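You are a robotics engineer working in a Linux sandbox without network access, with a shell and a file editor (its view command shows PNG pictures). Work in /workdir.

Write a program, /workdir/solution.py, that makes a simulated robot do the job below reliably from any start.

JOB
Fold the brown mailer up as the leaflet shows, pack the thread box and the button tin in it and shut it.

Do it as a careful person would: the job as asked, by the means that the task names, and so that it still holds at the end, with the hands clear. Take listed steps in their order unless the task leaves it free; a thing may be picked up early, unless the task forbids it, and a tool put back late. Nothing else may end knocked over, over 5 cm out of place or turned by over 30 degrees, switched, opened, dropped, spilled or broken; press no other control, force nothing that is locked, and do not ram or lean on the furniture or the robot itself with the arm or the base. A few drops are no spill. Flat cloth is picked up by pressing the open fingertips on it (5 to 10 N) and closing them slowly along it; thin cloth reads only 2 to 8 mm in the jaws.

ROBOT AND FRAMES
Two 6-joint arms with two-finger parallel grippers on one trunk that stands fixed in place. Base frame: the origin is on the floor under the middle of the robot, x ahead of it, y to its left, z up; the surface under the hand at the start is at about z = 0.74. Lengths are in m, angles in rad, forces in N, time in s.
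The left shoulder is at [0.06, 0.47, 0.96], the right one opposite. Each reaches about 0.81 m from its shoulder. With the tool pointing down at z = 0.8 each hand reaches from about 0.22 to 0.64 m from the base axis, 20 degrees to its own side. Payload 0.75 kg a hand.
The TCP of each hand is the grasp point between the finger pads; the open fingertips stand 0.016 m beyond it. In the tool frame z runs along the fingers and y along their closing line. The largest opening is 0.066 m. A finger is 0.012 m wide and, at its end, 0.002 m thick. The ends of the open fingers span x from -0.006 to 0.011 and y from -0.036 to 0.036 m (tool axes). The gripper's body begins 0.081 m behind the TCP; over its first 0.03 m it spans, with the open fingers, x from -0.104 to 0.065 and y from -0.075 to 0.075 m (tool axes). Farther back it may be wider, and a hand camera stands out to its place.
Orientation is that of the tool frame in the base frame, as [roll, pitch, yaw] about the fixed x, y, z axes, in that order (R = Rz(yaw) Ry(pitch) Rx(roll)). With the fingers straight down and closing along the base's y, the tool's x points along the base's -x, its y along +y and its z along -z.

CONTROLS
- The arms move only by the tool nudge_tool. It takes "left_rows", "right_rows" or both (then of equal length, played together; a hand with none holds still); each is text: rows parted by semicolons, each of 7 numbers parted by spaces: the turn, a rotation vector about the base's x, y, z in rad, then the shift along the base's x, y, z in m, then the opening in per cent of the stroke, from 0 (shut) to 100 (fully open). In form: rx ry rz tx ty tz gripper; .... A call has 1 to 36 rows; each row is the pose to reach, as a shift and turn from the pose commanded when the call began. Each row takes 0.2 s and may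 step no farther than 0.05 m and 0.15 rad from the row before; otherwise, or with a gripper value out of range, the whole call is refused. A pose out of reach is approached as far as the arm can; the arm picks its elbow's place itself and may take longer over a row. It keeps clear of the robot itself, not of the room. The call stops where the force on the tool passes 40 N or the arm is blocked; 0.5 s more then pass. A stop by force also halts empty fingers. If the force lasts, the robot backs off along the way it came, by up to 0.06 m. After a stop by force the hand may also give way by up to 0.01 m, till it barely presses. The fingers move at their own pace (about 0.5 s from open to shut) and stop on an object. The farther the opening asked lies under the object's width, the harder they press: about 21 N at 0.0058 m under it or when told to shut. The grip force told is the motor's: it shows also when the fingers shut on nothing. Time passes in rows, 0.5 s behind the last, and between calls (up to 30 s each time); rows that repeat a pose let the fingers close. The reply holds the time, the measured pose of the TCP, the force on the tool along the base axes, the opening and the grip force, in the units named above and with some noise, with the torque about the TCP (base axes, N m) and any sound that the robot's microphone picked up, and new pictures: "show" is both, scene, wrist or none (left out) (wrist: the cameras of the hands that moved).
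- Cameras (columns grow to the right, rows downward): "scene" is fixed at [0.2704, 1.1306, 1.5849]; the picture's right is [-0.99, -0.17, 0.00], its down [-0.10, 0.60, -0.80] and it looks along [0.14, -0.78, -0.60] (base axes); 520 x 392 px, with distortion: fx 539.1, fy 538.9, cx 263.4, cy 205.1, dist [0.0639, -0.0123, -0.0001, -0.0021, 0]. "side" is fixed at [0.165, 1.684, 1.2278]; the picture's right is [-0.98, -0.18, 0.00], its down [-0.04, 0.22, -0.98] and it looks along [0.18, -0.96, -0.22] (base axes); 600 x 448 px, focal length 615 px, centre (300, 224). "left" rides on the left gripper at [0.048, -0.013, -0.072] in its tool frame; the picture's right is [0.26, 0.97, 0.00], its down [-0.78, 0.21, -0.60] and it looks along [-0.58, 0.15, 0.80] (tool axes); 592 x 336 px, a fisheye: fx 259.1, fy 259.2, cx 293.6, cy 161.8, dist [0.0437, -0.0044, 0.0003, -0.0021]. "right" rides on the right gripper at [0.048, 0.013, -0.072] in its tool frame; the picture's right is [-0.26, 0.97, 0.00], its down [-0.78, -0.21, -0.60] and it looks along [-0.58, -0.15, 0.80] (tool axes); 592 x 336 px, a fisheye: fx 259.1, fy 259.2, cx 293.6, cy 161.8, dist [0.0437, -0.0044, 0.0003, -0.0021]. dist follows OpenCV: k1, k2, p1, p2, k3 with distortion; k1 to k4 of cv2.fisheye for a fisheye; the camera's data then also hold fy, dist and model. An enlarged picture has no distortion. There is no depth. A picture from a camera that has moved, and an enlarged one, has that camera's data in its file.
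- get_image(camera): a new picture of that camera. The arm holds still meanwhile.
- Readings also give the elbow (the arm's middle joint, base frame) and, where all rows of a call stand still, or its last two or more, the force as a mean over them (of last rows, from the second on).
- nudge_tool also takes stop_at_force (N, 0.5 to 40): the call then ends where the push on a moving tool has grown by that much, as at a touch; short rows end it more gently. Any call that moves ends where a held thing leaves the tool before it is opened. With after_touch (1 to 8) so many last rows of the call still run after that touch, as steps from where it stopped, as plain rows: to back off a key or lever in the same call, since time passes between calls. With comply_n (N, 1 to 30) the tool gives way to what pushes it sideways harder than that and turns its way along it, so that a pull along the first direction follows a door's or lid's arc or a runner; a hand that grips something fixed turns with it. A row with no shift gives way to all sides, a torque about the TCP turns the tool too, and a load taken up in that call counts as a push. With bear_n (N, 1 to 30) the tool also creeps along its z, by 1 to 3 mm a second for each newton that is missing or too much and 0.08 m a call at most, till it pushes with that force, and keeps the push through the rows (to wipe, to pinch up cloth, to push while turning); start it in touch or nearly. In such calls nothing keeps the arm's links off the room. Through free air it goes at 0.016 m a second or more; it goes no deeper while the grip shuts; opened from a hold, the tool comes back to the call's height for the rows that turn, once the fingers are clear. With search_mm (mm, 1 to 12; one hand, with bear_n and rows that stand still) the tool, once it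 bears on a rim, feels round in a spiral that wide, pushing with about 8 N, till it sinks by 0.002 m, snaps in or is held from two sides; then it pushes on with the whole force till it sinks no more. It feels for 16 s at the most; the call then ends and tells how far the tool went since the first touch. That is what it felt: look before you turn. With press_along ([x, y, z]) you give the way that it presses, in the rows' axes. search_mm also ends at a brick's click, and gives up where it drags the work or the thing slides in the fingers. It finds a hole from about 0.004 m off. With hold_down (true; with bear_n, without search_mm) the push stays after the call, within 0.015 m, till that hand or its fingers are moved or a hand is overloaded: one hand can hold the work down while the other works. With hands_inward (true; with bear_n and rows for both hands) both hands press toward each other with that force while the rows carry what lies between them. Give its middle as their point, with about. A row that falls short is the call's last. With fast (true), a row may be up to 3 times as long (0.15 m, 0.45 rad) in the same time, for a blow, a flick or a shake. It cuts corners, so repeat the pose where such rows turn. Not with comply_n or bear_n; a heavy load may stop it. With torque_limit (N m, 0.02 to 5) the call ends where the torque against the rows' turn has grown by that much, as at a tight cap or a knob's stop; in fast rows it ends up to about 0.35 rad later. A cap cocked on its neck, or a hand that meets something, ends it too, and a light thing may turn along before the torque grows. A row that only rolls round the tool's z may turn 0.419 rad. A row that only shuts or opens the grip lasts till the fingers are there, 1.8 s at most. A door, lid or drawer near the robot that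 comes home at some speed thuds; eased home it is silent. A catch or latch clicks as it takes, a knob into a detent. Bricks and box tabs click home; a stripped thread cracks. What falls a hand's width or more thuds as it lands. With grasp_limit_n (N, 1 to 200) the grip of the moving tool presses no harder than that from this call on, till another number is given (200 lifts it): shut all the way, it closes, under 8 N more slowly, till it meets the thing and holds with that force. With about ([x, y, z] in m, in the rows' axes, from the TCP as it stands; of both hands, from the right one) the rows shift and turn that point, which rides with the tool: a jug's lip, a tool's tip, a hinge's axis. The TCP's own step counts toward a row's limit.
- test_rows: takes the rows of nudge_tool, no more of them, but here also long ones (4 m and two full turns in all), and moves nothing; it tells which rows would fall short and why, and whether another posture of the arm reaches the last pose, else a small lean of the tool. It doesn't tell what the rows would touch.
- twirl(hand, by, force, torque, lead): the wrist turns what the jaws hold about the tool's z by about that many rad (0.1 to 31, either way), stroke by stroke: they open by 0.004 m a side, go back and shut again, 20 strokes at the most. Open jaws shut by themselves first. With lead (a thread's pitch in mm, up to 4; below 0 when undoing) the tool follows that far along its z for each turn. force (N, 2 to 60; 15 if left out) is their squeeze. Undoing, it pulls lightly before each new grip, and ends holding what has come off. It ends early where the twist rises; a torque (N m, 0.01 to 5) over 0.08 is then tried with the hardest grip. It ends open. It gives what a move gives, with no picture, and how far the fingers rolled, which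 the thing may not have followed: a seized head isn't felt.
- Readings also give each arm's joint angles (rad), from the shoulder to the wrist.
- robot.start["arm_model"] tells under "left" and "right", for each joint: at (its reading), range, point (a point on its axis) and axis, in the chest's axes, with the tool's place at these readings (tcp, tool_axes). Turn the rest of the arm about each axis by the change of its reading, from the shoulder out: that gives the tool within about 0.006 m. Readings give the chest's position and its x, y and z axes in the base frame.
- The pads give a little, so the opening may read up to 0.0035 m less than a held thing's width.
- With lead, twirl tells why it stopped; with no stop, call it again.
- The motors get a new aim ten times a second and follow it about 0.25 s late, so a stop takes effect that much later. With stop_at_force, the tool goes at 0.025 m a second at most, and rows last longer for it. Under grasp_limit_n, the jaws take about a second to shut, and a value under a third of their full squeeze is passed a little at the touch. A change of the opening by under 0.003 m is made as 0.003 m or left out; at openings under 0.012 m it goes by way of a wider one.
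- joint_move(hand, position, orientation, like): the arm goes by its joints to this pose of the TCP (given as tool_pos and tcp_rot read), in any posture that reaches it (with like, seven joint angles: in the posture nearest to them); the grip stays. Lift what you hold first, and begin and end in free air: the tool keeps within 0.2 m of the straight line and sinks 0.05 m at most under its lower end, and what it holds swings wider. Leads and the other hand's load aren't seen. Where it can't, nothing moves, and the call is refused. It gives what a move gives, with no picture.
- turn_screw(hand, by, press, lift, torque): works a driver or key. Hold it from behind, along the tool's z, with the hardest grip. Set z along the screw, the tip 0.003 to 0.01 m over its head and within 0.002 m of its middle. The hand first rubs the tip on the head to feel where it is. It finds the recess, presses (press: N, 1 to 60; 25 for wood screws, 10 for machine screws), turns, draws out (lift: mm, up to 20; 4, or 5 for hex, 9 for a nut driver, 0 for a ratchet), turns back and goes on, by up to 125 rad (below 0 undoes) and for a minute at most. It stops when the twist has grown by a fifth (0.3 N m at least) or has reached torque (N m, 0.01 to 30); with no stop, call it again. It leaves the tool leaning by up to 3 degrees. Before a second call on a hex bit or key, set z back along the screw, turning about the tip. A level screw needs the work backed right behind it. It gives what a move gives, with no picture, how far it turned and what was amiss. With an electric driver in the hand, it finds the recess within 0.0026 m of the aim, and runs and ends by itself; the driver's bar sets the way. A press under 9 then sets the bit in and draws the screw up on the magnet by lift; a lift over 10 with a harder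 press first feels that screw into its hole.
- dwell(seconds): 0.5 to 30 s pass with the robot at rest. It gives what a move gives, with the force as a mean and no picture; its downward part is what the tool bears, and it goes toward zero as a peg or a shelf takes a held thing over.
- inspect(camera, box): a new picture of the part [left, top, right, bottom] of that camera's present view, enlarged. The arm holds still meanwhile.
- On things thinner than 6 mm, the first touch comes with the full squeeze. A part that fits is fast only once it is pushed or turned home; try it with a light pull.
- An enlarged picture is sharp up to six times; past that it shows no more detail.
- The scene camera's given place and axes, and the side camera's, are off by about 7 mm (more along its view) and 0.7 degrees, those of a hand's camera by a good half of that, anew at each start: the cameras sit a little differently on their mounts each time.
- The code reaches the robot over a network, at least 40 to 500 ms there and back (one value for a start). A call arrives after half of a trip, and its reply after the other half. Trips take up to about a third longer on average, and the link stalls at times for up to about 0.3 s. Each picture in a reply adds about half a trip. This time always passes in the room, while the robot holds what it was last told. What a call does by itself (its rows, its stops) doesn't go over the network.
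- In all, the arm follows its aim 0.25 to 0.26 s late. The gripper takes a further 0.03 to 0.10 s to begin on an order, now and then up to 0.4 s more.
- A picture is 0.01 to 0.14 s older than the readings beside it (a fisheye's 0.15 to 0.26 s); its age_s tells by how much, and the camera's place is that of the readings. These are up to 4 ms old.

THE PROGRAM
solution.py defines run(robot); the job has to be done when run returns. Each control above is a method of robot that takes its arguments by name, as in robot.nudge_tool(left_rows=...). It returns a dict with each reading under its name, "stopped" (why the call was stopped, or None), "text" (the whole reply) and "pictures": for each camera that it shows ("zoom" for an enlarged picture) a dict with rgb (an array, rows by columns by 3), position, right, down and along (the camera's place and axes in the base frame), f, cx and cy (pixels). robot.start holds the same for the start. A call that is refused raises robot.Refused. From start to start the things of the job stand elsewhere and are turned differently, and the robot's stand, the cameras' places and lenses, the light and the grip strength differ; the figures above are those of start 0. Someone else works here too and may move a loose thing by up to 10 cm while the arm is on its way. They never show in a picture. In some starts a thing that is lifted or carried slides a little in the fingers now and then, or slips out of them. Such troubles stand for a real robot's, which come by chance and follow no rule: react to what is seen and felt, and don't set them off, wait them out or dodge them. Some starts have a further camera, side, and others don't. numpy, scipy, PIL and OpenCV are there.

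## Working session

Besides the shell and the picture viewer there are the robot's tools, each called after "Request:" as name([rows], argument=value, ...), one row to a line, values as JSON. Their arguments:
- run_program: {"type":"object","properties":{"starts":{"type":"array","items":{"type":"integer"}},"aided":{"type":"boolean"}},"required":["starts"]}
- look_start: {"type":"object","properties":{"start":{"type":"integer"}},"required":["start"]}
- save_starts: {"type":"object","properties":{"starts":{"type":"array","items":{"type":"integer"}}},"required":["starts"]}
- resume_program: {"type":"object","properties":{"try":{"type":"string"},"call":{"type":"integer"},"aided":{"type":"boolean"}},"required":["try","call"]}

Start 0 reads:
t: 0.0
left_tool_pos: [0.324, 0.1405, 1.0612]
left_tcp_rot: [3.128, -0.009, 3.138]
left_ft_force: [0.1, -0.3, 0.2]
left_torque: [0.02, -0.01, 0.01]
left_gripper_width: 0.066
left_grip_force: 0.0
left_joint angles: [0.895, 0.23, 0.0, 1.267, -0.002, 1.662, 0.892]
left_elbow: [0.139, 0.371, 1.2389]
right_tool_pos: [0.3979, -0.122, 0.9666]
right_tcp_rot: [-3.129, -0.012, -3.136]
right_ft_force: [-0.6, -0.6, -1.2]
right_torque: [-0.01, -0.02, -0.02]
right_gripper_width: 0.066
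right_grip_force: 0.1
right_joint angles: [0.801, 0.478, 0.0, 1.203, 0.0, 1.48, 0.794]
right_elbow: [0.1929, -0.3329, 1.1991]
chest position: [-0.0, 0.0001, 0.96]
chest axes: [[1.0, -0.0002, 0.0], [0.0002, 1.0, 0.0], [0.0, 0.0, 1.0]]
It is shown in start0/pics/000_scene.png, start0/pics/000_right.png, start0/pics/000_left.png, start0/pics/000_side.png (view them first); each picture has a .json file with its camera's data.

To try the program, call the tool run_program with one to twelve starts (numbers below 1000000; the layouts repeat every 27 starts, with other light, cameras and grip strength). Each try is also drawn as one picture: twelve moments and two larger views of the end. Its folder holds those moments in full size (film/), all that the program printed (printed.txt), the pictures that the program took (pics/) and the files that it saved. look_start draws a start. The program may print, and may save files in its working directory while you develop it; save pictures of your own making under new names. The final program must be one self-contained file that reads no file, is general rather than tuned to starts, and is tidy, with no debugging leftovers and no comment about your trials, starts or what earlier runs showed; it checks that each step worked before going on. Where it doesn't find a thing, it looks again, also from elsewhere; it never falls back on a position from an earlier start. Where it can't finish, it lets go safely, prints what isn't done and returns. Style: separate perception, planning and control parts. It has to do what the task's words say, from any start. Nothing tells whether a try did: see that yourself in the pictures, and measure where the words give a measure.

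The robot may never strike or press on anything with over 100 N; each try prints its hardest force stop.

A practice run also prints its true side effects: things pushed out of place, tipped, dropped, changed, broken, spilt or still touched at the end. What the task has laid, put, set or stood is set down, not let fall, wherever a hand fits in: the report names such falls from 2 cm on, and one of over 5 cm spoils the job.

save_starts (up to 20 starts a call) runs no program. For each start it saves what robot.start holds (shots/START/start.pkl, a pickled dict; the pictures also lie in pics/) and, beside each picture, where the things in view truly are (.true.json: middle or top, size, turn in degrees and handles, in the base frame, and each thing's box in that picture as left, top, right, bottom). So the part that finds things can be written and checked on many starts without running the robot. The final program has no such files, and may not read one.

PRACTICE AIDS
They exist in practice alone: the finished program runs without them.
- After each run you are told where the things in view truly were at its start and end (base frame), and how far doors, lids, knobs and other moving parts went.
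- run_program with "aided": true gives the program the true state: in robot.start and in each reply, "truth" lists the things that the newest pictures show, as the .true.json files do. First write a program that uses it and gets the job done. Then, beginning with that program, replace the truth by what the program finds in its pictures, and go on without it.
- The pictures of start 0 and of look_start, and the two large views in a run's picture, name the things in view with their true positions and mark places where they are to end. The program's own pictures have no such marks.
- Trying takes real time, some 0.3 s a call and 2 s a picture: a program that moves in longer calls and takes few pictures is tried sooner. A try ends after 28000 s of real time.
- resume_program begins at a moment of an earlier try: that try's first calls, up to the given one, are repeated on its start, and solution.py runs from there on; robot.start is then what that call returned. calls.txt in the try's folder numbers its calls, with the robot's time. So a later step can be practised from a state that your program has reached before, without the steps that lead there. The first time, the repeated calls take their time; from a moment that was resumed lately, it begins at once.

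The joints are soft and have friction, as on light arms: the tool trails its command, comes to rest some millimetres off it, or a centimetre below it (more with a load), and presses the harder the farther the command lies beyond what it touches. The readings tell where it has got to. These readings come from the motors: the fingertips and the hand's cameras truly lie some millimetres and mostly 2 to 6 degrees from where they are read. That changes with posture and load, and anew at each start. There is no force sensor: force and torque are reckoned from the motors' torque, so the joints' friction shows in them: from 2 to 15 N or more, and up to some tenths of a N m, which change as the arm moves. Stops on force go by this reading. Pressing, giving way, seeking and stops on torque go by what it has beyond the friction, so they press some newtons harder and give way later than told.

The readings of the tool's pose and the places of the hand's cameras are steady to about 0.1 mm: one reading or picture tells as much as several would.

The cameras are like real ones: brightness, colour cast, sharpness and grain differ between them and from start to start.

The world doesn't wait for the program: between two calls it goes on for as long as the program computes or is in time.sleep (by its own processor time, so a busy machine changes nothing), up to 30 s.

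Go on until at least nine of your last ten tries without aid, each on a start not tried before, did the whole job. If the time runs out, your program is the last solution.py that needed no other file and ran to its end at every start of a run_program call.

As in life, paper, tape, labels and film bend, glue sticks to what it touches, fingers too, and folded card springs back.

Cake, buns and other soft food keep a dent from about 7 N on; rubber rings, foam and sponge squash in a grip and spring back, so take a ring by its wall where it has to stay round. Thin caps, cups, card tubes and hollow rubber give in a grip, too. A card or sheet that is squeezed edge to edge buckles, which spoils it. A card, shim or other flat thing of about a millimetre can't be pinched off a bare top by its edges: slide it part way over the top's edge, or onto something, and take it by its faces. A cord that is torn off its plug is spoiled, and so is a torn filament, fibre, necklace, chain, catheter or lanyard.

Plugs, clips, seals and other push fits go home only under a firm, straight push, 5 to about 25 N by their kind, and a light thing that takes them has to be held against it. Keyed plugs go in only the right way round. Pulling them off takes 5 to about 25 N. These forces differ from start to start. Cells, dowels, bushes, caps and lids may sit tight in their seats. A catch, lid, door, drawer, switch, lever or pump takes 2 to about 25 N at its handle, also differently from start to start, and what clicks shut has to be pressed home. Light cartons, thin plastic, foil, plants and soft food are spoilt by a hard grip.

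```bash
cd /workdir; ls -laR . | head -50; nproc; free -g; python3 -c "import numpy, scipy, cv2, PIL; print(numpy.__version__, scipy.__version__, cv2.__version__, PIL.__version__)"; for f in start0/pics/*.json; do echo $f; cat $f; echo; done
```

```text
.:
total 16
drwxr-xr-x  4 agent agent 4096 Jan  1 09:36 .
drwxr-xr-x 22 root  root  4096 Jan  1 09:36 ..
drwxr-xr-x  2 agent agent 4096 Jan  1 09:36 pics
drwxr-xr-x  3 agent agent 4096 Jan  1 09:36 start0

./pics:
total 8
drwxr-xr-x 2 agent agent 4096 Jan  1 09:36 .
drwxr-xr-x 4 agent agent 4096 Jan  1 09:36 ..

./start0:
total 12
drwxr-xr-x 3 agent agent 4096 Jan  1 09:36 .
drwxr-xr-x 4 agent agent 4096 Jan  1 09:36 ..
drwxr-xr-x 2 agent agent 4096 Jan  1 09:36 pics

./start0/pics:
total 1324
drwxr-xr-x 2 agent agent   4096 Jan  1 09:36 .
drwxr-xr-x 3 agent agent   4096 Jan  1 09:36 ..
-rw-r--r-- 1 agent agent    270 Jan  1  1970 000_left.json
-rw-r--r-- 1 agent agent 287675 Jan  1  1970 000_left.png
-rw-r--r-- 1 agent agent    277 Jan  1  1970 000_right.json
-rw-r--r-- 1 agent agent 276168 Jan  1  1970 000_right.png
-rw-r--r-- 1 agent agent    279 Jan  1  1970 000_scene.json
-rw-r--r-- 1 agent agent 307376 Jan  1  1970 000_scene.png
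-rw-r--r-- 1 agent agent    197 Jan  1  1970 000_side.json
-rw-r--r-- 1 agent agent 446877 Jan  1  1970 000_side.png
2
               total        used        free      shared  buff/cache   available
Mem:               3           0           3           0           0           3
Swap:              0           0           0
2.3.5 1.16.1 4.12.0 12.3.0
start0/pics/000_left.json
{"position": [0.2769, 0.1272, 1.1349], "right": [-0.252, 0.9677, 0.0144], "down": [0.782, 0.1949, 0.592], "along": [0.57, 0.1605, -0.8058], "f": 259.1, "cx": 293.6, "cy": 161.8, "fy": 259.2, "dist": [0.0437, -0.0044, 0.0003, -0.0021], "model": "fisheye", "age_s": 0.189}
start0/pics/000_right.json
{"position": [0.3509, -0.1081, 1.0392], "right": [0.2515, 0.9677, -0.0176], "down": [0.7845, -0.1932, 0.5894], "along": [0.5669, -0.162, -0.8077], "f": 259.1, "cx": 293.6, "cy": 161.8, "fy": 259.2, "dist": [0.0437, -0.0044, 0.0003, -0.0021], "model": "fisheye", "age_s": 0.221}
start0/pics/000_scene.json
{"position": [0.2704, 1.1306, 1.5849], "right": [-0.9852, -0.1712, 0.0], "down": [-0.1035, 0.5956, -0.7966], "along": [0.1364, -0.7849, -0.6045], "f": 539.1, "cx": 263.4, "cy": 205.1, "fy": 538.9, "dist": [0.0639, -0.0123, -0.0001, -0.0021, 0], "model": "radial", "age_s": 0.043}
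start0/pics/000_side.json
{"position": [0.165, 1.684, 1.2278], "right": [-0.9837, -0.1799, 0.0], "down": [-0.0398, 0.2175, -0.9753], "along": [0.1754, -0.9594, -0.2211], "f": 615.4, "cx": 300.0, "cy": 224.0, "age_s": 0.037}
```

View /workdir/start0/pics/000_scene.png

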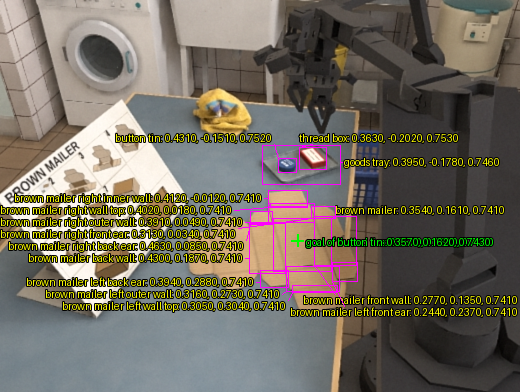

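View /workdir/start0/pics/000_right.png

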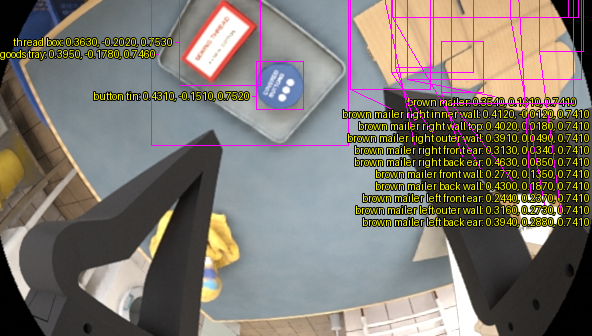

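View /workdir/start0/pics/000_left.png

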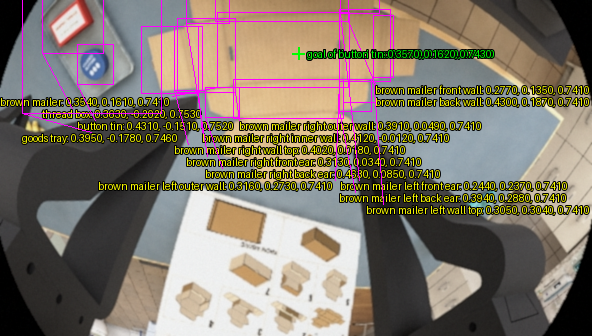

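View /workdir/start0/pics/000_side.png

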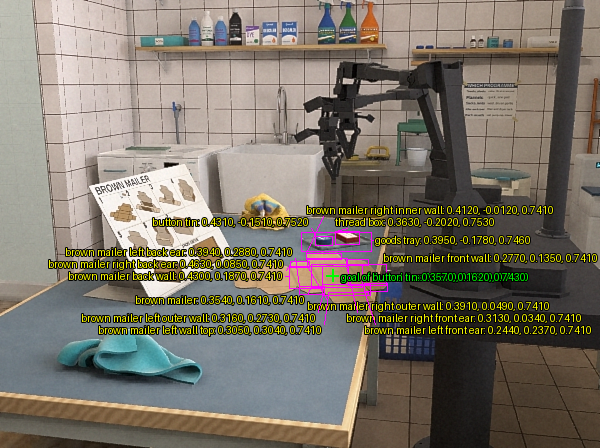

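Request:
save_starts(starts=[0,1,2,3,4,5,6,7,8,9,10,11,12,13,14,15,16,17,18,19])

```text
shots/0: start.pkl, pics/000_scene.true.json, pics/000_right.true.json, pics/000_left.true.json, pics/000_side.true.json
shots/1: start.pkl, pics/000_scene.true.json, pics/000_right.true.json, pics/000_left.true.json, pics/000_side.true.json
shots/2: start.pkl, pics/000_scene.true.json, pics/000_right.true.json, pics/000_left.true.json, pics/000_side.true.json
shots/3: start.pkl, pics/000_scene.true.json, pics/000_right.true.json, pics/000_left.true.json, pics/000_side.true.json
shots/4: start.pkl, pics/000_scene.true.json, pics/000_right.true.json, pics/000_left.true.json, pics/000_side.true.json
shots/5: start.pkl, pics/000_scene.true.json, pics/000_right.true.json, pics/000_left.true.json, pics/000_side.true.json
shots/6: start.pkl, pics/000_scene.true.json, pics/000_right.true.json, pics/000_left.true.json, pics/000_side.true.json
shots/7: start.pkl, pics/000_scene.true.json, pics/000_right.true.json, pics/000_left.true.json, pics/000_side.true.json
shots/8: start.pkl, pics/000_scene.true.json, pics/000_right.true.json, pics/000_left.true.json, pics/000_side.true.json
shots/9: start.pkl, pics/000_scene.true.json, pics/000_right.true.json, pics/000_left.true.json, pics/000_side.true.json
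shots/10: start.pkl, pics/000_scene.true.json, pics/000_right.true.json, pics/000_left.true.json, pics/000_side.true.json
shots/11: start.pkl, pics/000_scene.true.json, pics/000_right.true.json, pics/000_left.true.json, pics/000_side.true.json
shots/12: start.pkl, pics/000_scene.true.json, pics/000_right.true.json, pics/000_left.true.json, pics/000_side.true.json
shots/13: start.pkl, pics/000_scene.true.json, pics/000_right.true.json, pics/000_left.true.json, pics/000_side.true.json
shots/14: start.pkl, pics/000_scene.true.json, pics/000_right.true.json, pics/000_left.true.json, pics/000_side.true.json
shots/15: start.pkl, pics/000_scene.true.json, pics/000_right.true.json, pics/000_left.true.json, pics/000_side.true.json
shots/16: start.pkl, pics/000_scene.true.json, pics/000_right.true.json, pics/000_left.true.json, pics/000_side.true.json
shots/17: start.pkl, pics/000_scene.true.json, pics/000_right.true.json, pics/000_left.true.json, pics/000_side.true.json
shots/18: start.pkl, pics/000_scene.true.json, pics/000_right.true.json, pics/000_left.true.json, pics/000_side.true.json
shots/19: start.pkl, pics/000_scene.true.json, pics/000_right.true.json, pics/000_left.true.json, pics/000_side.true.json
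```

```bash
cd /workdir; ls -R shots | head -40; cat shots/0/pics/*scene*.true.json
```

```text
shots:
0
1
10
11
12
13
14
15
16
17
18
19
2
3
4
5
6
7
8
9

shots/0:
pics
start.pkl

shots/0/pics:
000_left.json
000_left.png
000_left.true.json
000_right.json
000_right.png
000_right.true.json
000_scene.json
000_scene.png
000_scene.true.json
000_side.json
000_side.png
000_side.true.json

{"time_s": 0.0, "things": [{"name": "brown mailer", "centre": [0.354, 0.161, 0.741], "size": [0.176, 0.103, 0.003], "yaw": -71.0, "tilt": 0, "foot_top_z": [0.74, 0.743], "box": [273, 218, 331, 271]}, {"name": "thread box", "centre": [0.363, -0.202, 0.753], "size": [0.08, 0.046, 0.018], "yaw": 123.0, "tilt": 0, "foot_top_z": [0.744, 0.762], "box": [299, 147, 326, 169]}, {"name": "brown mailer inside", "top": [0.357, 0.162, 0.743], "size": [0.132, 0.076], "yaw": -71.0}, {"name": "button tin", "centre": [0.431, -0.151, 0.752], "size": [0.053, 0.053, 0.017], "yaw": 137.0, "tilt": 0, "foot_top_z": [0.744, 0.761], "box": [278, 158, 296, 172]}, {"name": "goods tray", "centre": [0.395, -0.178, 0.746], "size": [0.13, 0.19, 0.012], "yaw": 127.0, "tilt": 0, "foot_top_z": [0.74, 0.752], "box": [262, 145, 340, 184]}, {"name": "brown mailer right inner wall", "centre": [0.412, -0.012, 0.741], "handles": [[0.419, -0.032, 0.741]], "moves": "turns", "axis": [-0.95, -0.32, 0.0], "pivot": [0.403, 0.015, 0.741], "now": -0.0, "shut_open": [90.0, 0.0], "box": [268, 190, 307, 206]}, {"name": "brown mailer right wall top", "centre": [0.402, 0.018, 0.741], "moves": "turns", "axis": [-0.95, -0.32, 0.0], "pivot": [0.401, 0.022, 0.741], "now": -0.0, "shut_open": [90.0, 0.0], "box": [270, 203, 307, 207]}, {"name": "brown mailer right outer wall", "centre": [0.391, 0.049, 0.741], "moves": "turns", "axis": [-0.95, -0.32, 0.0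], "pivot": [0.382, 0.078, 0.741], "now": -0.0, "shut_open": [90.0, 0.0], "box": [268, 203, 314, 222]}, {"name": "brown mailer right front ear", "centre": [0.313, 0.034, 0.741], "handles": [[0.322, 0.019, 0.741]], "moves": "turns", "axis": [-0.95, -0.32, 0.0], "pivot": [0.303, 0.055, 0.741], "now": -0.0, "shut_open": [90.0, 0.0], "box": [311, 206, 335, 218]}, {"name": "brown mailer right back ear", "centre": [0.463, 0.085, 0.741], "handles": [[0.465, 0.068, 0.741]], "moves": "turns", "axis": [-0.95, -0.32, 0.0], "pivot": [0.458, 0.107, 0.741], "now": 0.0, "shut_open": [90.0, 0.0], "box": [250, 211, 272, 224]}, {"name": "brown mailer front wall", "centre": [0.277, 0.135, 0.741], "moves": "turns", "axis": [-0.32, 0.95, 0.0], "pivot": [0.305, 0.145, 0.741], "now": 0.0, "shut_open": [90.0, 0.0], "box": [314, 216, 356, 265]}, {"name": "brown mailer back wall", "centre": [0.43, 0.187, 0.741], "moves": "turns", "axis": [0.32, -0.95, 0.0], "pivot": [0.402, 0.178, 0.741], "now": -0.0, "shut_open": [90.0, 0.0], "box": [249, 223, 285, 273]}, {"name": "brown mailer left front ear", "centre": [0.244, 0.237, 0.741], "handles": [[0.242, 0.255, 0.741]], "moves": "turns", "axis": [0.95, 0.32, 0.0], "pivot": [0.249, 0.215, 0.741], "now": -0.0, "shut_open": [90.0, 0.0], "box": [332, 262, 357, 281]}, {"name": "brown mailer left outer wall", "centre": [0.316, 0.273, 0.741], "moves": "turns", "axis": [0.95, 0.32, 0.0], "pivot": [0.325, 0.245, 0.741], "now": -0.0, "shut_open": [90.0, 0.0], "box": [286, 266, 339, 291]}, {"name": "brown mailer left back ear", "centre": [0.394, 0.288, 0.741], "handles": [[0.385, 0.303, 0.741]], "moves": "turns", "axis": [0.95, 0.32, 0.0], "pivot": [0.404, 0.268, 0.741], "now": 0.0, "shut_open": [90.0, 0.0], "box": [260, 270, 288, 287]}, {"name": "brown mailer left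 wall top", "centre": [0.305, 0.304, 0.741], "moves": "turns", "axis": [0.95, 0.32, 0.0], "pivot": [0.306, 0.301, 0.741], "now": -0.0, "shut_open": [90.0, 0.0], "box": [292, 285, 337, 292]}]}
```

Request:
save_starts(starts=[20,21,22,23,24,25,26])

```text
shots/20: start.pkl, pics/000_scene.true.json, pics/000_right.true.json, pics/000_left.true.json, pics/000_side.true.json
shots/21: start.pkl, pics/000_scene.true.json, pics/000_right.true.json, pics/000_left.true.json, pics/000_side.true.json
shots/22: start.pkl, pics/000_scene.true.json, pics/000_right.true.json, pics/000_left.true.json, pics/000_side.true.json
shots/23: start.pkl, pics/000_scene.true.json, pics/000_right.true.json, pics/000_left.true.json, pics/000_side.true.json
shots/24: start.pkl, pics/000_scene.true.json, pics/000_right.true.json, pics/000_left.true.json, pics/000_side.true.json
shots/25: start.pkl, pics/000_scene.true.json, pics/000_right.true.json, pics/000_left.true.json, pics/000_side.true.json
shots/26: start.pkl, pics/000_scene.true.json, pics/000_right.true.json, pics/000_left.true.json, pics/000_side.true.json
```

```bash
cd /workdir; python3 -c "
import json,glob,pickle
for s in range(27):
    th={}
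    for f in glob.glob(f'shots/{s}/pics/*.true.json'):
        for t in json.load(open(f))['things']:
            th[t['name']]=t
    if s in (0,1):
        for k,t in th.items():
            print({a:b for a,b in t.items() if a!='box'})
    print(s,[ (k,th[k].get('centre'),th[k].get('size'),th[k].get('yaw')) for k in ['brown mailer','thread box','button tin','goods tray'] if k in th], [k for k in th if not k.startswith('brown') and k not in ['thread box','button tin','goods tray']], len(th))
d=pickle.load(open('shots/0/start.pkl','rb'))
for k,v in d.items():
    if k!='pictures': print(k,v)
"
```

```text
{'name': 'brown mailer', 'centre': [0.354, 0.161, 0.741], 'size': [0.176, 0.103, 0.003], 'yaw': -71.0, 'tilt': 0, 'foot_top_z': [0.74, 0.743]}
{'name': 'thread box', 'centre': [0.363, -0.202, 0.753], 'size': [0.08, 0.046, 0.018], 'yaw': 123.0, 'tilt': 0, 'foot_top_z': [0.744, 0.762]}
{'name': 'brown mailer inside', 'top': [0.357, 0.162, 0.743], 'size': [0.132, 0.076], 'yaw': -71.0}
{'name': 'button tin', 'centre': [0.431, -0.151, 0.752], 'size': [0.053, 0.053, 0.017], 'yaw': 137.0, 'tilt': 0, 'foot_top_z': [0.744, 0.761]}
{'name': 'goods tray', 'centre': [0.395, -0.178, 0.746], 'size': [0.13, 0.19, 0.012], 'yaw': 127.0, 'tilt': 0, 'foot_top_z': [0.74, 0.752]}
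{'name': 'brown mailer right inner wall', 'centre': [0.412, -0.012, 0.741], 'handles': [[0.419, -0.032, 0.741]], 'moves': 'turns', 'axis': [-0.95, -0.32, 0.0], 'pivot': [0.403, 0.015, 0.741], 'now': -0.0, 'shut_open': [90.0, 0.0]}
{'name': 'brown mailer right wall top', 'centre': [0.402, 0.018, 0.741], 'moves': 'turns', 'axis': [-0.95, -0.32, 0.0], 'pivot': [0.401, 0.022, 0.741], 'now': -0.0, 'shut_open': [90.0, 0.0]}
{'name': 'brown mailer right outer wall', 'centre': [0.391, 0.049, 0.741], 'moves': 'turns', 'axis': [-0.95, -0.32, 0.0], 'pivot': [0.382, 0.078, 0.741], 'now': -0.0, 'shut_open': [90.0, 0.0]}
{'name': 'brown mailer right front ear', 'centre': [0.313, 0.034, 0.741], 'handles': [[0.322, 0.019, 0.741]], 'moves': 'turns', 'axis': [-0.95, -0.32, 0.0], 'pivot': [0.303, 0.055, 0.741], 'now': -0.0, 'shut_open': [90.0, 0.0]}
{'name': 'brown mailer right back ear', 'centre': [0.463, 0.085, 0.741], 'handles': [[0.465, 0.068, 0.741]], 'moves': 'turns', 'axis': [-0.95, -0.32, 0.0], 'pivot': [0.458, 0.107, 0.741], 'now': 0.0, 'shut_open': [90.0, 0.0]}
{'name': 'brown mailer front wall', 'centre': [0.277, 0.135, 0.741], 'moves': 'turns', 'axis': [-0.32, 0.95, 0.0], 'pivot': [0.305, 0.145, 0.741], 'now': 0.0, 'shut_open': [90.0, 0.0]}
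{'name': 'brown mailer back wall', 'centre': [0.43, 0.187, 0.741], 'moves': 'turns', 'axis': [0.32, -0.95, 0.0], 'pivot': [0.402, 0.178, 0.741], 'now': -0.0, 'shut_open': [90.0, 0.0]}
{'name': 'brown mailer left front ear', 'centre': [0.244, 0.237, 0.741], 'handles': [[0.242, 0.255, 0.741]], 'moves': 'turns', 'axis': [0.95, 0.32, 0.0], 'pivot': [0.249, 0.215, 0.741], 'now': -0.0, 'shut_open': [90.0, 0.0]}
{'name': 'brown mailer left outer wall', 'centre': [0.316, 0.273, 0.741], 'moves': 'turns', 'axis': [0.95, 0.32, 0.0], 'pivot': [0.325, 0.245, 0.741], 'now': -0.0, 'shut_open': [90.0, 0.0]}
{'name': 'brown mailer left back ear', 'centre': [0.394, 0.288, 0.741], 'handles': [[0.385, 0.303, 0.741]], 'moves': 'turns', 'axis': [0.95, 0.32, 0.0], 'pivot': [0.404, 0.268, 0.741], 'now': 0.0, 'shut_open': [90.0, 0.0]}
{'name': 'brown mailer left wall top', 'centre': [0.305, 0.304, 0.741], 'moves': 'turns', 'axis': [0.95, 0.32, 0.0], 'pivot': [0.306, 0.301, 0.741], 'now': -0.0, 'shut_open': [90.0, 0.0]}
0 [('brown mailer', [0.354, 0.161, 0.741], [0.176, 0.103, 0.003], -71.0), ('thread box', [0.363, -0.202, 0.753], [0.08, 0.046, 0.018], 123.0), ('button tin', [0.431, -0.151, 0.752], [0.053, 0.053, 0.017], 137.0), ('goods tray', [0.395, -0.178, 0.746], [0.13, 0.19, 0.012], 127.0)] [] 16
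{'name': 'brown mailer', 'centre': [0.313, 0.189, 0.741], 'size': [0.176, 0.103, 0.003], 'yaw': -86.0, 'tilt': 0, 'foot_top_z': [0.74, 0.743]}
{'name': 'thread box', 'centre': [0.367, -0.094, 0.753], 'size': [0.08, 0.046, 0.018], 'yaw': -76.0, 'tilt': 0, 'foot_top_z': [0.744, 0.762]}
{'name': 'brown mailer inside', 'top': [0.317, 0.19, 0.743], 'size': [0.132, 0.076], 'yaw': -86.0}
{'name': 'button tin', 'centre': [0.286, -0.119, 0.752], 'size': [0.053, 0.053, 0.017], 'yaw': -62.0, 'tilt': 0, 'foot_top_z': [0.744, 0.761]}
{'name': 'brown mailer back wall', 'centre': [0.394, 0.196, 0.741], 'moves': 'turns', 'axis': [0.08, -1.0, 0.0], 'pivot': [0.364, 0.193, 0.741], 'now': -0.0, 'shut_open': [90.0, 0.0]}
{'name': 'brown mailer left back ear', 'centre': [0.384, 0.303, 0.741], 'handles': [[0.379, 0.319, 0.741]], 'moves': 'turns', 'axis': [1.0, 0.08, 0.0], 'pivot': [0.388, 0.28, 0.741], 'now': 0.0, 'shut_open': [90.0, 0.0]}
{'name': 'brown mailer lid', 'centre': [0.473, 0.202, 0.741], 'moves': 'turns', 'axis': [0.08, -1.0, 0.0], 'pivot': [0.423, 0.198, 0.741], 'now': -0.0, 'shut_open': [90.0, 0.0]}
{'name': 'brown mailer left lid wing', 'centre': [0.466, 0.3, 0.741], 'handles': [[0.474, 0.321, 0.741]], 'moves': 'turns', 'axis': [1.0, 0.08, 0.0], 'pivot': [0.465, 0.278, 0.741], 'now': 0.0, 'shut_open': [90.0, 0.0]}
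{'name': 'brown mailer left outer wall', 'centre': [0.304, 0.307, 0.741], 'moves': 'turns', 'axis': [1.0, 0.08, 0.0], 'pivot': [0.306, 0.277, 0.741], 'now': -0.0, 'shut_open': [90.0, 0.0]}
{'name': 'brown mailer left wall top', 'centre': [0.301, 0.34, 0.741], 'moves': 'turns', 'axis': [1.0, 0.08, 0.0], 'pivot': [0.302, 0.336, 0.741], 'now': -0.0, 'shut_open': [90.0, 0.0]}
{'name': 'brown mailer right back ear', 'centre': [0.401, 0.088, 0.741], 'handles': [[0.398, 0.071, 0.741]], 'moves': 'turns', 'axis': [-1.0, -0.08, 0.0], 'pivot': [0.401, 0.111, 0.741], 'now': 0.0, 'shut_open': [90.0, 0.0]}
{'name': 'brown mailer tuck flap', 'centre': [0.549, 0.207, 0.741], 'handles': [[0.567, 0.209, 0.741]], 'moves': 'turns', 'axis': [0.08, -1.0, 0.0], 'pivot': [0.523, 0.205, 0.741], 'now': -0.0, 'shut_open': [90.0, 0.0]}
{'name': 'brown mailer right lid wing', 'centre': [0.481, 0.103, 0.741], 'handles': [[0.493, 0.084, 0.741]], 'moves': 'turns', 'axis': [-1.0, -0.08, 0.0], 'pivot': [0.477, 0.125, 0.741], 'now': 0.0, 'shut_open': [90.0, 0.0]}
{'name': 'brown mailer left inner wall', 'centre': [0.299, 0.372, 0.741], 'handles': [[0.297, 0.393, 0.741]], 'moves': 'turns', 'axis': [1.0, 0.08, 0.0], 'pivot': [0.301, 0.343, 0.741], 'now': -0.0, 'shut_open': [90.0, 0.0]}
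{'name': 'brown mailer front wall', 'centre': [0.233, 0.183, 0.741], 'moves': 'turns', 'axis': [-0.08, 1.0, 0.0], 'pivot': [0.262, 0.185, 0.741], 'now': 0.0, 'shut_open': [90.0, 0.0]}
{'name': 'brown mailer left front ear', 'centre': [0.225, 0.29, 0.741], 'handles': [[0.228, 0.307, 0.741]], 'moves': 'turns', 'axis': [1.0, 0.08, 0.0], 'pivot': [0.225, 0.268, 0.741], 'now': -0.0, 'shut_open': [90.0, 0.0]}
1 [('brown mailer', [0.313, 0.189, 0.741], [0.176, 0.103, 0.003], -86.0), ('thread box', [0.367, -0.094, 0.753], [0.08, 0.046, 0.018], -76.0), ('button tin', [0.286, -0.119, 0.752], [0.053, 0.053, 0.017], -62.0)] [] 16
2 [('brown mailer', [0.368, 0.034, 0.741], [0.176, 0.103, 0.003], -104.0), ('thread box', [0.501, -0.337, 0.753], [0.08, 0.046, 0.018], -111.0), ('button tin', [0.419, -0.312, 0.752], [0.053, 0.053, 0.017], -97.0), ('goods tray', [0.462, -0.325, 0.746], [0.13, 0.19, 0.012], -107.0)] [] 16
3 [('brown mailer', [0.373, 0.159, 0.741], [0.176, 0.103, 0.003], -85.0), ('thread box', [0.475, -0.242, 0.753], [0.08, 0.046, 0.018], 131.0), ('button tin', [0.535, -0.183, 0.752], [0.053, 0.053, 0.017], 145.0)] [] 16
4 [('brown mailer', [0.24, 0.123, 0.741], [0.176, 0.103, 0.003], -111.0), ('thread box', [0.361, -0.181, 0.753], [0.08, 0.046, 0.018], -95.0), ('button tin', [0.276, -0.179, 0.752], [0.053, 0.053, 0.017], -81.0), ('goods tray', [0.321, -0.181, 0.746], [0.13, 0.19, 0.012], -91.0)] [] 16
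5 [('brown mailer', [0.3, 0.077, 0.741], [0.176, 0.103, 0.003], -78.0), ('thread box', [0.407, -0.258, 0.753], [0.08, 0.046, 0.018], -83.0), ('button tin', [0.323, -0.274, 0.752], [0.053, 0.053, 0.017], -69.0), ('goods tray', [0.367, -0.265, 0.746], [0.13, 0.19, 0.012], -79.0)] [] 16
6 [('brown mailer', [0.298, 0.063, 0.741], [0.176, 0.103, 0.003], -105.0), ('thread box', [0.328, -0.286, 0.753], [0.08, 0.046, 0.018], 20.0), ('button tin', [0.363, -0.364, 0.752], [0.053, 0.053, 0.017], 34.0), ('goods tray', [0.344, -0.323, 0.746], [0.13, 0.19, 0.012], 24.0)] [] 16
7 [('brown mailer', [0.328, 0.25, 0.741], [0.176, 0.103, 0.003], -79.0), ('thread box', [0.426, -0.107, 0.753], [0.08, 0.046, 0.018], 51.0), ('button tin', [0.496, -0.156, 0.752], [0.053, 0.053, 0.017], 65.0), ('goods tray', [0.459, -0.13, 0.746], [0.13, 0.19, 0.012], 55.0)] [] 16
8 [('brown mailer', [0.404, 0.17, 0.741], [0.176, 0.103, 0.003], -85.0), ('thread box', [0.561, -0.13, 0.753], [0.08, 0.046, 0.018], -106.0), ('button tin', [0.478, -0.113, 0.752], [0.053, 0.053, 0.017], -92.0)] [] 16
9 [('brown mailer', [0.309, 0.093, 0.741], [0.176, 0.103, 0.003], -107.0), ('thread box', [0.452, -0.267, 0.753], [0.08, 0.046, 0.018], -15.0), ('button tin', [0.437, -0.351, 0.752], [0.053, 0.053, 0.017], -1.0), ('goods tray', [0.445, -0.306, 0.746], [0.13, 0.19, 0.012], -11.0)] [] 16
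10 [('brown mailer', [0.298, 0.212, 0.741], [0.176, 0.103, 0.003], -72.0), ('thread box', [0.484, -0.131, 0.753], [0.08, 0.046, 0.018], -102.0), ('button tin', [0.4, -0.12, 0.752], [0.053, 0.053, 0.017], -88.0)] [] 16
11 [('brown mailer', [0.342, 0.087, 0.741], [0.176, 0.103, 0.003], -76.0), ('thread box', [0.528, -0.209, 0.753], [0.08, 0.046, 0.018], -62.0), ('button tin', [0.455, -0.254, 0.752], [0.053, 0.053, 0.017], -48.0), ('goods tray', [0.494, -0.23, 0.746], [0.13, 0.19, 0.012], -58.0)] [] 16
12 [('brown mailer', [0.401, 0.162, 0.741], [0.176, 0.103, 0.003], -75.0), ('thread box', [0.439, -0.202, 0.753], [0.08, 0.046, 0.018], 7.0), ('button tin', [0.456, -0.285, 0.752], [0.053, 0.053, 0.017], 21.0)] [] 16
13 [('brown mailer', [0.349, 0.144, 0.741], [0.176, 0.103, 0.003], -69.0), ('thread box', [0.458, -0.201, 0.753], [0.08, 0.046, 0.018], -135.0), ('button tin', [0.393, -0.146, 0.752], [0.053, 0.053, 0.017], -121.0), ('goods tray', [0.427, -0.175, 0.746], [0.13, 0.19, 0.012], -131.0)] [] 16
14 [('brown mailer', [0.296, 0.182, 0.741], [0.176, 0.103, 0.003], -72.0), ('thread box', [0.334, -0.167, 0.753], [0.08, 0.046, 0.018], 41.0), ('button tin', [0.393, -0.228, 0.752], [0.053, 0.053, 0.017], 55.0), ('goods tray', [0.362, -0.196, 0.746], [0.13, 0.19, 0.012], 45.0)] [] 16
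15 [('brown mailer', [0.375, 0.049, 0.741], [0.176, 0.103, 0.003], -102.0), ('thread box', [0.416, -0.223, 0.753], [0.08, 0.046, 0.018], 67.0), ('button tin', [0.497, -0.251, 0.752], [0.053, 0.053, 0.017], 81.0)] [] 16
16 [('brown mailer', [0.349, 0.145, 0.741], [0.176, 0.103, 0.003], -116.0), ('thread box', [0.386, -0.121, 0.753], [0.08, 0.046, 0.018], 24.0), ('button tin', [0.426, -0.196, 0.752], [0.053, 0.053, 0.017], 38.0), ('goods tray', [0.405, -0.157, 0.746], [0.13, 0.19, 0.012], 28.0)] [] 16
17 [('brown mailer', [0.356, -0.011, 0.741], [0.176, 0.103, 0.003], -81.0), ('thread box', [0.467, -0.276, 0.753], [0.08, 0.046, 0.018], 23.0), ('button tin', [0.506, -0.351, 0.752], [0.053, 0.053, 0.017], 37.0), ('goods tray', [0.486, -0.311, 0.746], [0.13, 0.19, 0.012], 27.0)] [] 16
18 [('brown mailer', [0.372, 0.097, 0.741], [0.176, 0.103, 0.003], -76.0), ('thread box', [0.411, -0.338, 0.753], [0.08, 0.046, 0.018], 167.0), ('button tin', [0.424, -0.254, 0.752], [0.053, 0.053, 0.017], -179.0), ('goods tray', [0.417, -0.298, 0.746], [0.13, 0.19, 0.012], 171.0)] [] 16
19 [('brown mailer', [0.311, 0.051, 0.741], [0.176, 0.103, 0.003], -98.0), ('thread box', [0.447, -0.294, 0.753], [0.08, 0.046, 0.018], -50.0), ('button tin', [0.386, -0.353, 0.752], [0.053, 0.053, 0.017], -36.0), ('goods tray', [0.418, -0.322, 0.746], [0.13, 0.19, 0.012], -46.0)] [] 16
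20 [('brown mailer', [0.335, 0.095, 0.741], [0.176, 0.103, 0.003], -80.0), ('thread box', [0.421, -0.202, 0.753], [0.08, 0.046, 0.018], 24.0), ('button tin', [0.461, -0.277, 0.752], [0.053, 0.053, 0.017], 38.0)] [] 16
21 [('brown mailer', [0.354, 0.165, 0.741], [0.176, 0.103, 0.003], -96.0), ('thread box', [0.458, -0.237, 0.753], [0.08, 0.046, 0.018], -174.0), ('button tin', [0.443, -0.153, 0.752], [0.053, 0.053, 0.017], -160.0)] [] 16
22 [('brown mailer', [0.286, 0.148, 0.741], [0.176, 0.103, 0.003], -94.0), ('thread box', [0.415, -0.281, 0.753], [0.08, 0.046, 0.018], 105.0), ('button tin', [0.495, -0.253, 0.752], [0.053, 0.053, 0.017], 119.0)] [] 16
23 [('brown mailer', [0.25, 0.172, 0.741], [0.176, 0.103, 0.003], -102.0), ('thread box', [0.335, -0.087, 0.753], [0.08, 0.046, 0.018], 9.0), ('button tin', [0.354, -0.17, 0.752], [0.053, 0.053, 0.017], 23.0), ('goods tray', [0.344, -0.126, 0.746], [0.13, 0.19, 0.012], 13.0)] [] 16
24 [('brown mailer', [0.353, 0.152, 0.741], [0.176, 0.103, 0.003], -71.0), ('thread box', [0.495, -0.186, 0.753], [0.08, 0.046, 0.018], -163.0), ('button tin', [0.464, -0.107, 0.752], [0.053, 0.053, 0.017], -149.0)] [] 16
25 [('brown mailer', [0.31, 0.174, 0.741], [0.176, 0.103, 0.003], -84.0), ('thread box', [0.39, -0.185, 0.753], [0.08, 0.046, 0.018], -107.0), ('button tin', [0.307, -0.165, 0.752], [0.053, 0.053, 0.017], -93.0)] [] 16
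26 [('brown mailer', [0.393, 0.046, 0.741], [0.176, 0.103, 0.003], -72.0), ('thread box', [0.39, -0.247, 0.753], [0.08, 0.046, 0.018], 54.0), ('button tin', [0.462, -0.292, 0.752], [0.053, 0.053, 0.017], 68.0), ('goods tray', [0.424, -0.268, 0.746], [0.13, 0.19, 0.012], 58.0)] [] 16
stopped None
text t: 0.0
left_tool_pos: [0.324, 0.1405, 1.0612]
left_tcp_rot: [3.128, -0.009, 3.138]
left_ft_force: [0.1, -0.3, 0.2]
left_torque: [0.02, -0.01, 0.01]
left_gripper_width: 0.066
left_grip_force: 0.0
left_joint angles: [0.895, 0.23, 0.0, 1.267, -0.002, 1.662, 0.892]
left_elbow: [0.139, 0.371, 1.2389]
right_tool_pos: [0.3979, -0.122, 0.9666]
right_tcp_rot: [-3.129, -0.012, -3.136]
right_ft_force: [-0.6, -0.6, -1.2]
right_torque: [-0.01, -0.02, -0.02]
right_gripper_width: 0.066
right_grip_force: 0.1
right_joint angles: [0.801, 0.478, 0.0, 1.203, 0.0, 1.48, 0.794]
right_elbow: [0.1929, -0.3329, 1.1991]
chest position: [-0.0, 0.0001, 0.96]
chest axes: [[1.0, -0.0002, 0.0], [0.0002, 1.0, 0.0], [0.0, 0.0, 1.0]]
t 0.0
left_tool_pos [0.324, 0.1405, 1.0612]
left_tcp_rot [3.128, -0.009, 3.138]
left_ft_force [0.1, -0.3, 0.2]
left_torque [0.02, -0.01, 0.01]
left_gripper_width 0.066
left_grip_force 0.0
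left_joint angles [0.895, 0.23, 0.0, 1.267, -0.002, 1.662, 0.892]
left_elbow [0.139, 0.371, 1.2389]
right_tool_pos [0.3979, -0.122, 0.9666]
right_tcp_rot [-3.129, -0.012, -3.136]
right_ft_force [-0.6, -0.6, -1.2]
right_torque [-0.01, -0.02, -0.02]
right_gripper_width 0.066
right_grip_force 0.1
right_joint angles [0.801, 0.478, 0.0, 1.203, 0.0, 1.48, 0.794]
right_elbow [0.1929, -0.3329, 1.1991]
chest position [-0.0, 0.0001, 0.96]
chest axes [[1.0, -0.0002, 0.0], [0.0002, 1.0, 0.0], [0.0, 0.0, 1.0]]
arm_model {'left': {'at': [0.89605, 0.22969, 0.0, 1.26659, -0.0014, 1.66208, 0.89186], 'range': [[-3.05433, 3.05433], [-1.81514, 1.22173], [0.0, 0.0], [0.03491, 3.10669], [-3.05433, 3.05433], [-1.8326, 2.19911], [-3.05433, 3.05433]], 'point': [[0.06, 0.47, -0.048], [0.06, 0.47, 0.0], [0.06, 0.47, 0.0], [0.1389, 0.3714, 0.2786], [0.2635, 0.2156, 0.2935], [0.3258, 0.1378, 0.3009], [0.3248, 0.1392, 0.1962]], 'axis': [[0.0, 0.0, -1.0], [0.7809, 0.6247, 0.0], [0.0, 0.0, 0.0], [0.7809, 0.6247, 0.0], [-0.623, 0.7787, -0.0745], [0.7808, 0.6248, 0.0014], [0.0094, -0.0139, 0.9999]], 'slides': [False, False, False, False, False, False, False], 'tcp': [0.324, 0.1405, 0.1012], 'tool_axes': [[-1.0, 0.0032, 0.0086], [0.0033, 0.9999, 0.0139], [-0.0086, 0.0139, -0.9999]]}, 'right': {'at': [0.80041, 0.47787, 0.0, 1.20201, 0.00035, 1.48021, 0.79465], 'range': [[-3.05433, 3.05433], [-1.81514, 1.22173], [0.0, 0.0], [0.03491, 3.10669], [-3.05433, 3.05433], [-1.8326, 2.19911], [-3.05433, 3.05433]], 'point': [[0.06, -0.47, -0.0481], [0.06, -0.47, 0.0], [0.06, -0.47, 0.0], [0.1929, -0.3331, 0.239], [0.3314, -0.1904, 0.2173], [0.4006, -0.1191, 0.2064], [0.3992, -0.1204, 0.1017]], 'axis': [[0.0, 0.0, 1.0], [-0.7176, 0.6965, 0.0], [0.0, 0.0, 0.0], [-0.7176, 0.6965, 0.0], [0.6923, 0.7133, -0.1088], [-0.7176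, 0.6965, 0.0003], [-0.0131, -0.013, -0.9998]], 'slides': [False, False, False, False, False, False, False], 'tcp': [0.3981, -0.1217, 0.0067], 'tool_axes': [[-0.9999, -0.0048, 0.0123], [-0.005, 0.9999, -0.0129], [-0.0123, -0.013, -0.9998]]}}
```

```bash
cd /workdir; mkdir -p v; python3 -c "
from PIL import Image
for k,rng in enumerate([range(0,9),range(9,18),range(18,27)]):
    W=Image.new('RGB',(520*3,392*3))
    for i,s in enumerate(rng):
        W.paste(Image.open(f'shots/{s}/pics/000_scene.png'),(520*(i%3),392*(i//3)))
    W.save(f'v/scenes{k}.png')
"
cat > solution.py <<'E'
def run(robot):
    import pickle
    r = robot.inspect(camera="scene", box=[0, 90, 200, 320])
    print(r["text"])
    r = robot.inspect(camera="scene", box=[170, 170, 380, 330])
    r = robot.inspect(camera="left", box=[150, 180, 390, 336])
    r = robot.inspect(camera="side", box=[80, 155, 260, 300])
    r = robot.nudge_tool(left_rows="0 0 0 0.04 0 0 100; 0 -0.1 0 0.08 0 0 100; 0 -0.2 0 0.1 0.03 0 100; 0 -0.3 0 0.1 0.06 0 100", show="both")
    print(r["text"])
    print({k:v for k,v in r.items() if k not in ("pictures","text")})
    r = robot.inspect(camera="left", box=[150, 80, 450, 336])
    r = robot.inspect(camera="left", box=[220, 120, 380, 240])
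    print({k:v for k,v in r["pictures"]["zoom"].items() if k!="rgb"}, r["pictures"]["zoom"]["rgb"].shape)
E
```

```text
(no output)
```

Request:
run_program(starts=[0], aided=true)

```text
start 0: the program ran to its end; ended at 3 s after 7 calls; force stops 0; side effects: none; picture: runs/003_start0/film.png
truly, at the start (base frame, m): brown mailer middle [0.354, 0.161, 0.741], turned -71.0 degrees; thread box middle [0.363, -0.202, 0.753], turned 123.0 degrees; brown mailer inside top [0.357, 0.162, 0.743], turned -71.0 degrees; button tin middle [0.431, -0.151, 0.752], turned 137.0 degrees; goods tray middle [0.395, -0.178, 0.746], turned 127.0 degrees; brown mailer right inner wall middle [0.412, -0.012, 0.741], turned to -0.0 degrees (shut 90.0, open 0.0); brown mailer right wall top middle [0.402, 0.018, 0.741], turned to -0.0 degrees (shut 90.0, open 0.0); brown mailer right outer wall middle [0.391, 0.049, 0.741], turned to -0.0 degrees (shut 90.0, open 0.0); brown mailer right front ear middle [0.313, 0.034, 0.741], turned to -0.0 degrees (shut 90.0, open 0.0); brown mailer right back ear middle [0.463, 0.085, 0.741], turned to 0.0 degrees (shut 90.0, open 0.0); brown mailer front wall middle [0.277, 0.135, 0.741], turned to 0.0 degrees (shut 90.0, open 0.0); brown mailer back wall middle [0.43, 0.187, 0.741], turned to -0.0 degrees (shut 90.0, open 0.0); brown mailer left front ear middle [0.244, 0.237, 0.741], turned to -0.0 degrees (shut 90.0, open 0.0); brown mailer left outer wall middle [0.316, 0.273, 0.741], turned to -0.0 degrees (shut 90.0, open 0.0); brown mailer left back ear middle [0.394, 0.288, 0.741], turned to 0.0 degrees (shut 90.0, open 0.0); brown mailer left wall top middle [0.305, 0.304, 0.741], turned to -0.0 degrees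 (shut 90.0, open 0.0)
truly, at the end (base frame, m): brown mailer middle [0.354, 0.161, 0.741], turned -71.0 degrees; thread box middle [0.363, -0.202, 0.753], turned 123.0 degrees; brown mailer inside top [0.357, 0.162, 0.743], turned -71.0 degrees; button tin middle [0.431, -0.151, 0.752], turned 137.0 degrees; goods tray middle [0.395, -0.178, 0.746], turned 127.0 degrees; brown mailer right inner wall middle [0.412, -0.012, 0.741], turned to -0.0 degrees (shut 90.0, open 0.0); brown mailer right wall top middle [0.402, 0.018, 0.741], turned to -0.0 degrees (shut 90.0, open 0.0); brown mailer right outer wall middle [0.391, 0.049, 0.741], turned to -0.0 degrees (shut 90.0, open 0.0); brown mailer right front ear middle [0.313, 0.034, 0.741], turned to -0.0 degrees (shut 90.0, open 0.0); brown mailer back wall middle [0.43, 0.187, 0.741], turned to -0.0 degrees (shut 90.0, open 0.0); brown mailer right back ear middle [0.463, 0.085, 0.741], turned to 0.0 degrees (shut 90.0, open 0.0); brown mailer lid middle [0.506, 0.213, 0.741], turned to -0.0 degrees (shut 90.0, open 0.0); brown mailer left back ear middle [0.394, 0.288, 0.741], turned to 0.0 degrees (shut 90.0, open 0.0); brown mailer left lid wing middle [0.474, 0.306, 0.741], turned to 0.0 degrees (shut 90.0, open 0.0); brown mailer left outer wall middle [0.316, 0.273, 0.741], turned to -0.0 degrees (shut 90.0, open 0.0); brown mailer right lid wing middle [0.537, 0.119, 0.741], turned to 0.0 degrees (shut 90.0, open 0.0)
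truly, parts that move: brown mailer right inner wall turns from 90 (shut) to 0 (open) degrees: -0 at the start, -0 to -0 on the way, -0 at the end; brown mailer right wall top turns from 90 (shut) to 0 (open) degrees: -0 at the start, -0 to -0 on the way, -0 at the end; brown mailer right outer wall turns from 90 (shut) to 0 (open) degrees: -0 at the start, -0 to -0 on the way, -0 at the end; brown mailer right front ear turns from 90 (shut) to 0 (open) degrees: -0 at the start, -0 to -0 on the way, -0 at the end; brown mailer right back ear turns from 90 (shut) to 0 (open) degrees: 0 at the start, 0 to 0 on the way, 0 at the end; brown mailer front wall turns from 90 (shut) to 0 (open) degrees: 0 at the start, 0 to 0 on the way, 0 at the end; brown mailer back wall turns from 90 (shut) to 0 (open) degrees: -0 at the start, -0 to -0 on the way, -0 at the end; brown mailer left front ear turns from 90 (shut) to 0 (open) degrees: -0 at the start, -0 to -0 on the way, -0 at the end
 [0.412, -0.012, 0.741], 'handles': [[0.419, -0.032, 0.741]], 'moves': 'turns', 'axis': [-0.95, -0.32, 0.0], 'pivot': [0.403, 0.015, 0.741], 'now': -0.0, 'shut_open': [90.0, 0.0]}, {'name': 'brown mailer right wall top', 'centre': [0.402, 0.018, 0.741], 'moves': 'turns', 'axis': [-0.95, -0.32, 0.0], 'pivot': [0.401, 0.022, 0.741], 'now': -0.0, 'shut_open': [90.0, 0.0]}, {'name': 'brown mailer right outer wall', 'centre': [0.391, 0.049, 0.741], 'moves': 'turns', 'axis': [-0.95, -0.32, 0.0], 'pivot': [0.382, 0.078, 0.741], 'now': -0.0, 'shut_open': [90.0, 0.0]}, {'name': 'brown mailer right front ear', 'centre': [0.313, 0.034, 0.741], 'handles': [[0.322, 0.019, 0.741]], 'moves': 'turns', 'axis': [-0.95, -0.32, 0.0], 'pivot': [0.303, 0.055, 0.741], 'now': -0.0, 'shut_open': [90.0, 0.0]}, {'name': 'brown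 mailer right back ear', 'centre': [0.463, 0.085, 0.741], 'handles': [[0.465, 0.068, 0.741]], 'moves': 'turns', 'axis': [-0.95, -0.32, 0.0], 'pivot': [0.458, 0.107, 0.741], 'now': 0.0, 'shut_open': [90.0, 0.0]}, {'name': 'brown mailer back wall', 'centre': [0.43, 0.187, 0.741], 'moves': 'turns', 'axis': [0.32, -0.95, 0.0], 'pivot': [0.402, 0.178, 0.741], 'now': -0.0, 'shut_open': [90.0, 0.0]}, {'name': 'brown mailer lid', 'centre': [0.506, 0.213, 0.741], 'moves': 'turns', 'axis': [0.32, -0.95, 0.0], 'pivot': [0.458, 0.197, 0.741], 'now': -0.0, 'shut_open': [90.0, 0.0]}, {'name': 'brown mailer left back ear', 'centre': [0.394, 0.288, 0.741], 'handles': [[0.385, 0.303, 0.741]], 'moves': 'turns', 'axis': [0.95, 0.32, 0.0], 'pivot': [0.404, 0.268, 0.741], 'now': 0.0, 'shut_open': [90.0, 0.0]}, {'name': 'brown mailer left lid wing', 'centre': [0.474, 0.306, 0.741], 'handles': [[0.477, 0.329, 0.741]], 'moves': 'turns', 'axis': [0.95, 0.32, 0.0], 'pivot': [0.479, 0.285, 0.741], 'now': 0.0, 'shut_open': [90.0, 0.0]}, {'name': 'brown mailer left outer wall', 'centre': [0.316, 0.273, 0.741], 'moves': 'turns', 'axis': [0.95, 0.32, 0.0], 'pivot': [0.325, 0.245, 0.741], 'now': -0.0, 'shut_open': [90.0, 0.0]}, {'name': 'brown mailer right lid wing', 'centre': [0.537, 0.119, 0.741], 'handles': [[0.554, 0.103, 0.741]], 'moves': 'turns', 'axis': [-0.95, -0.32, 0.0], 'pivot': [0.529, 0.139, 0.741], 'now': 0.0, 'shut_open': [90.0, 0.0]}]}
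{'position': array([0.3587, 0.1846, 1.113 ]), 'right': array([-0.2421,  0.9687, -0.0547]), 'down': array([0.5847, 0.1906, 0.7885]), 'along': array([ 0.7742,  0.1589, -0.6126]), 'f': 905.9, 'cx': 270.7, 'cy': 226.7, 'age_s': 0.203} (592, 592, 3)
```

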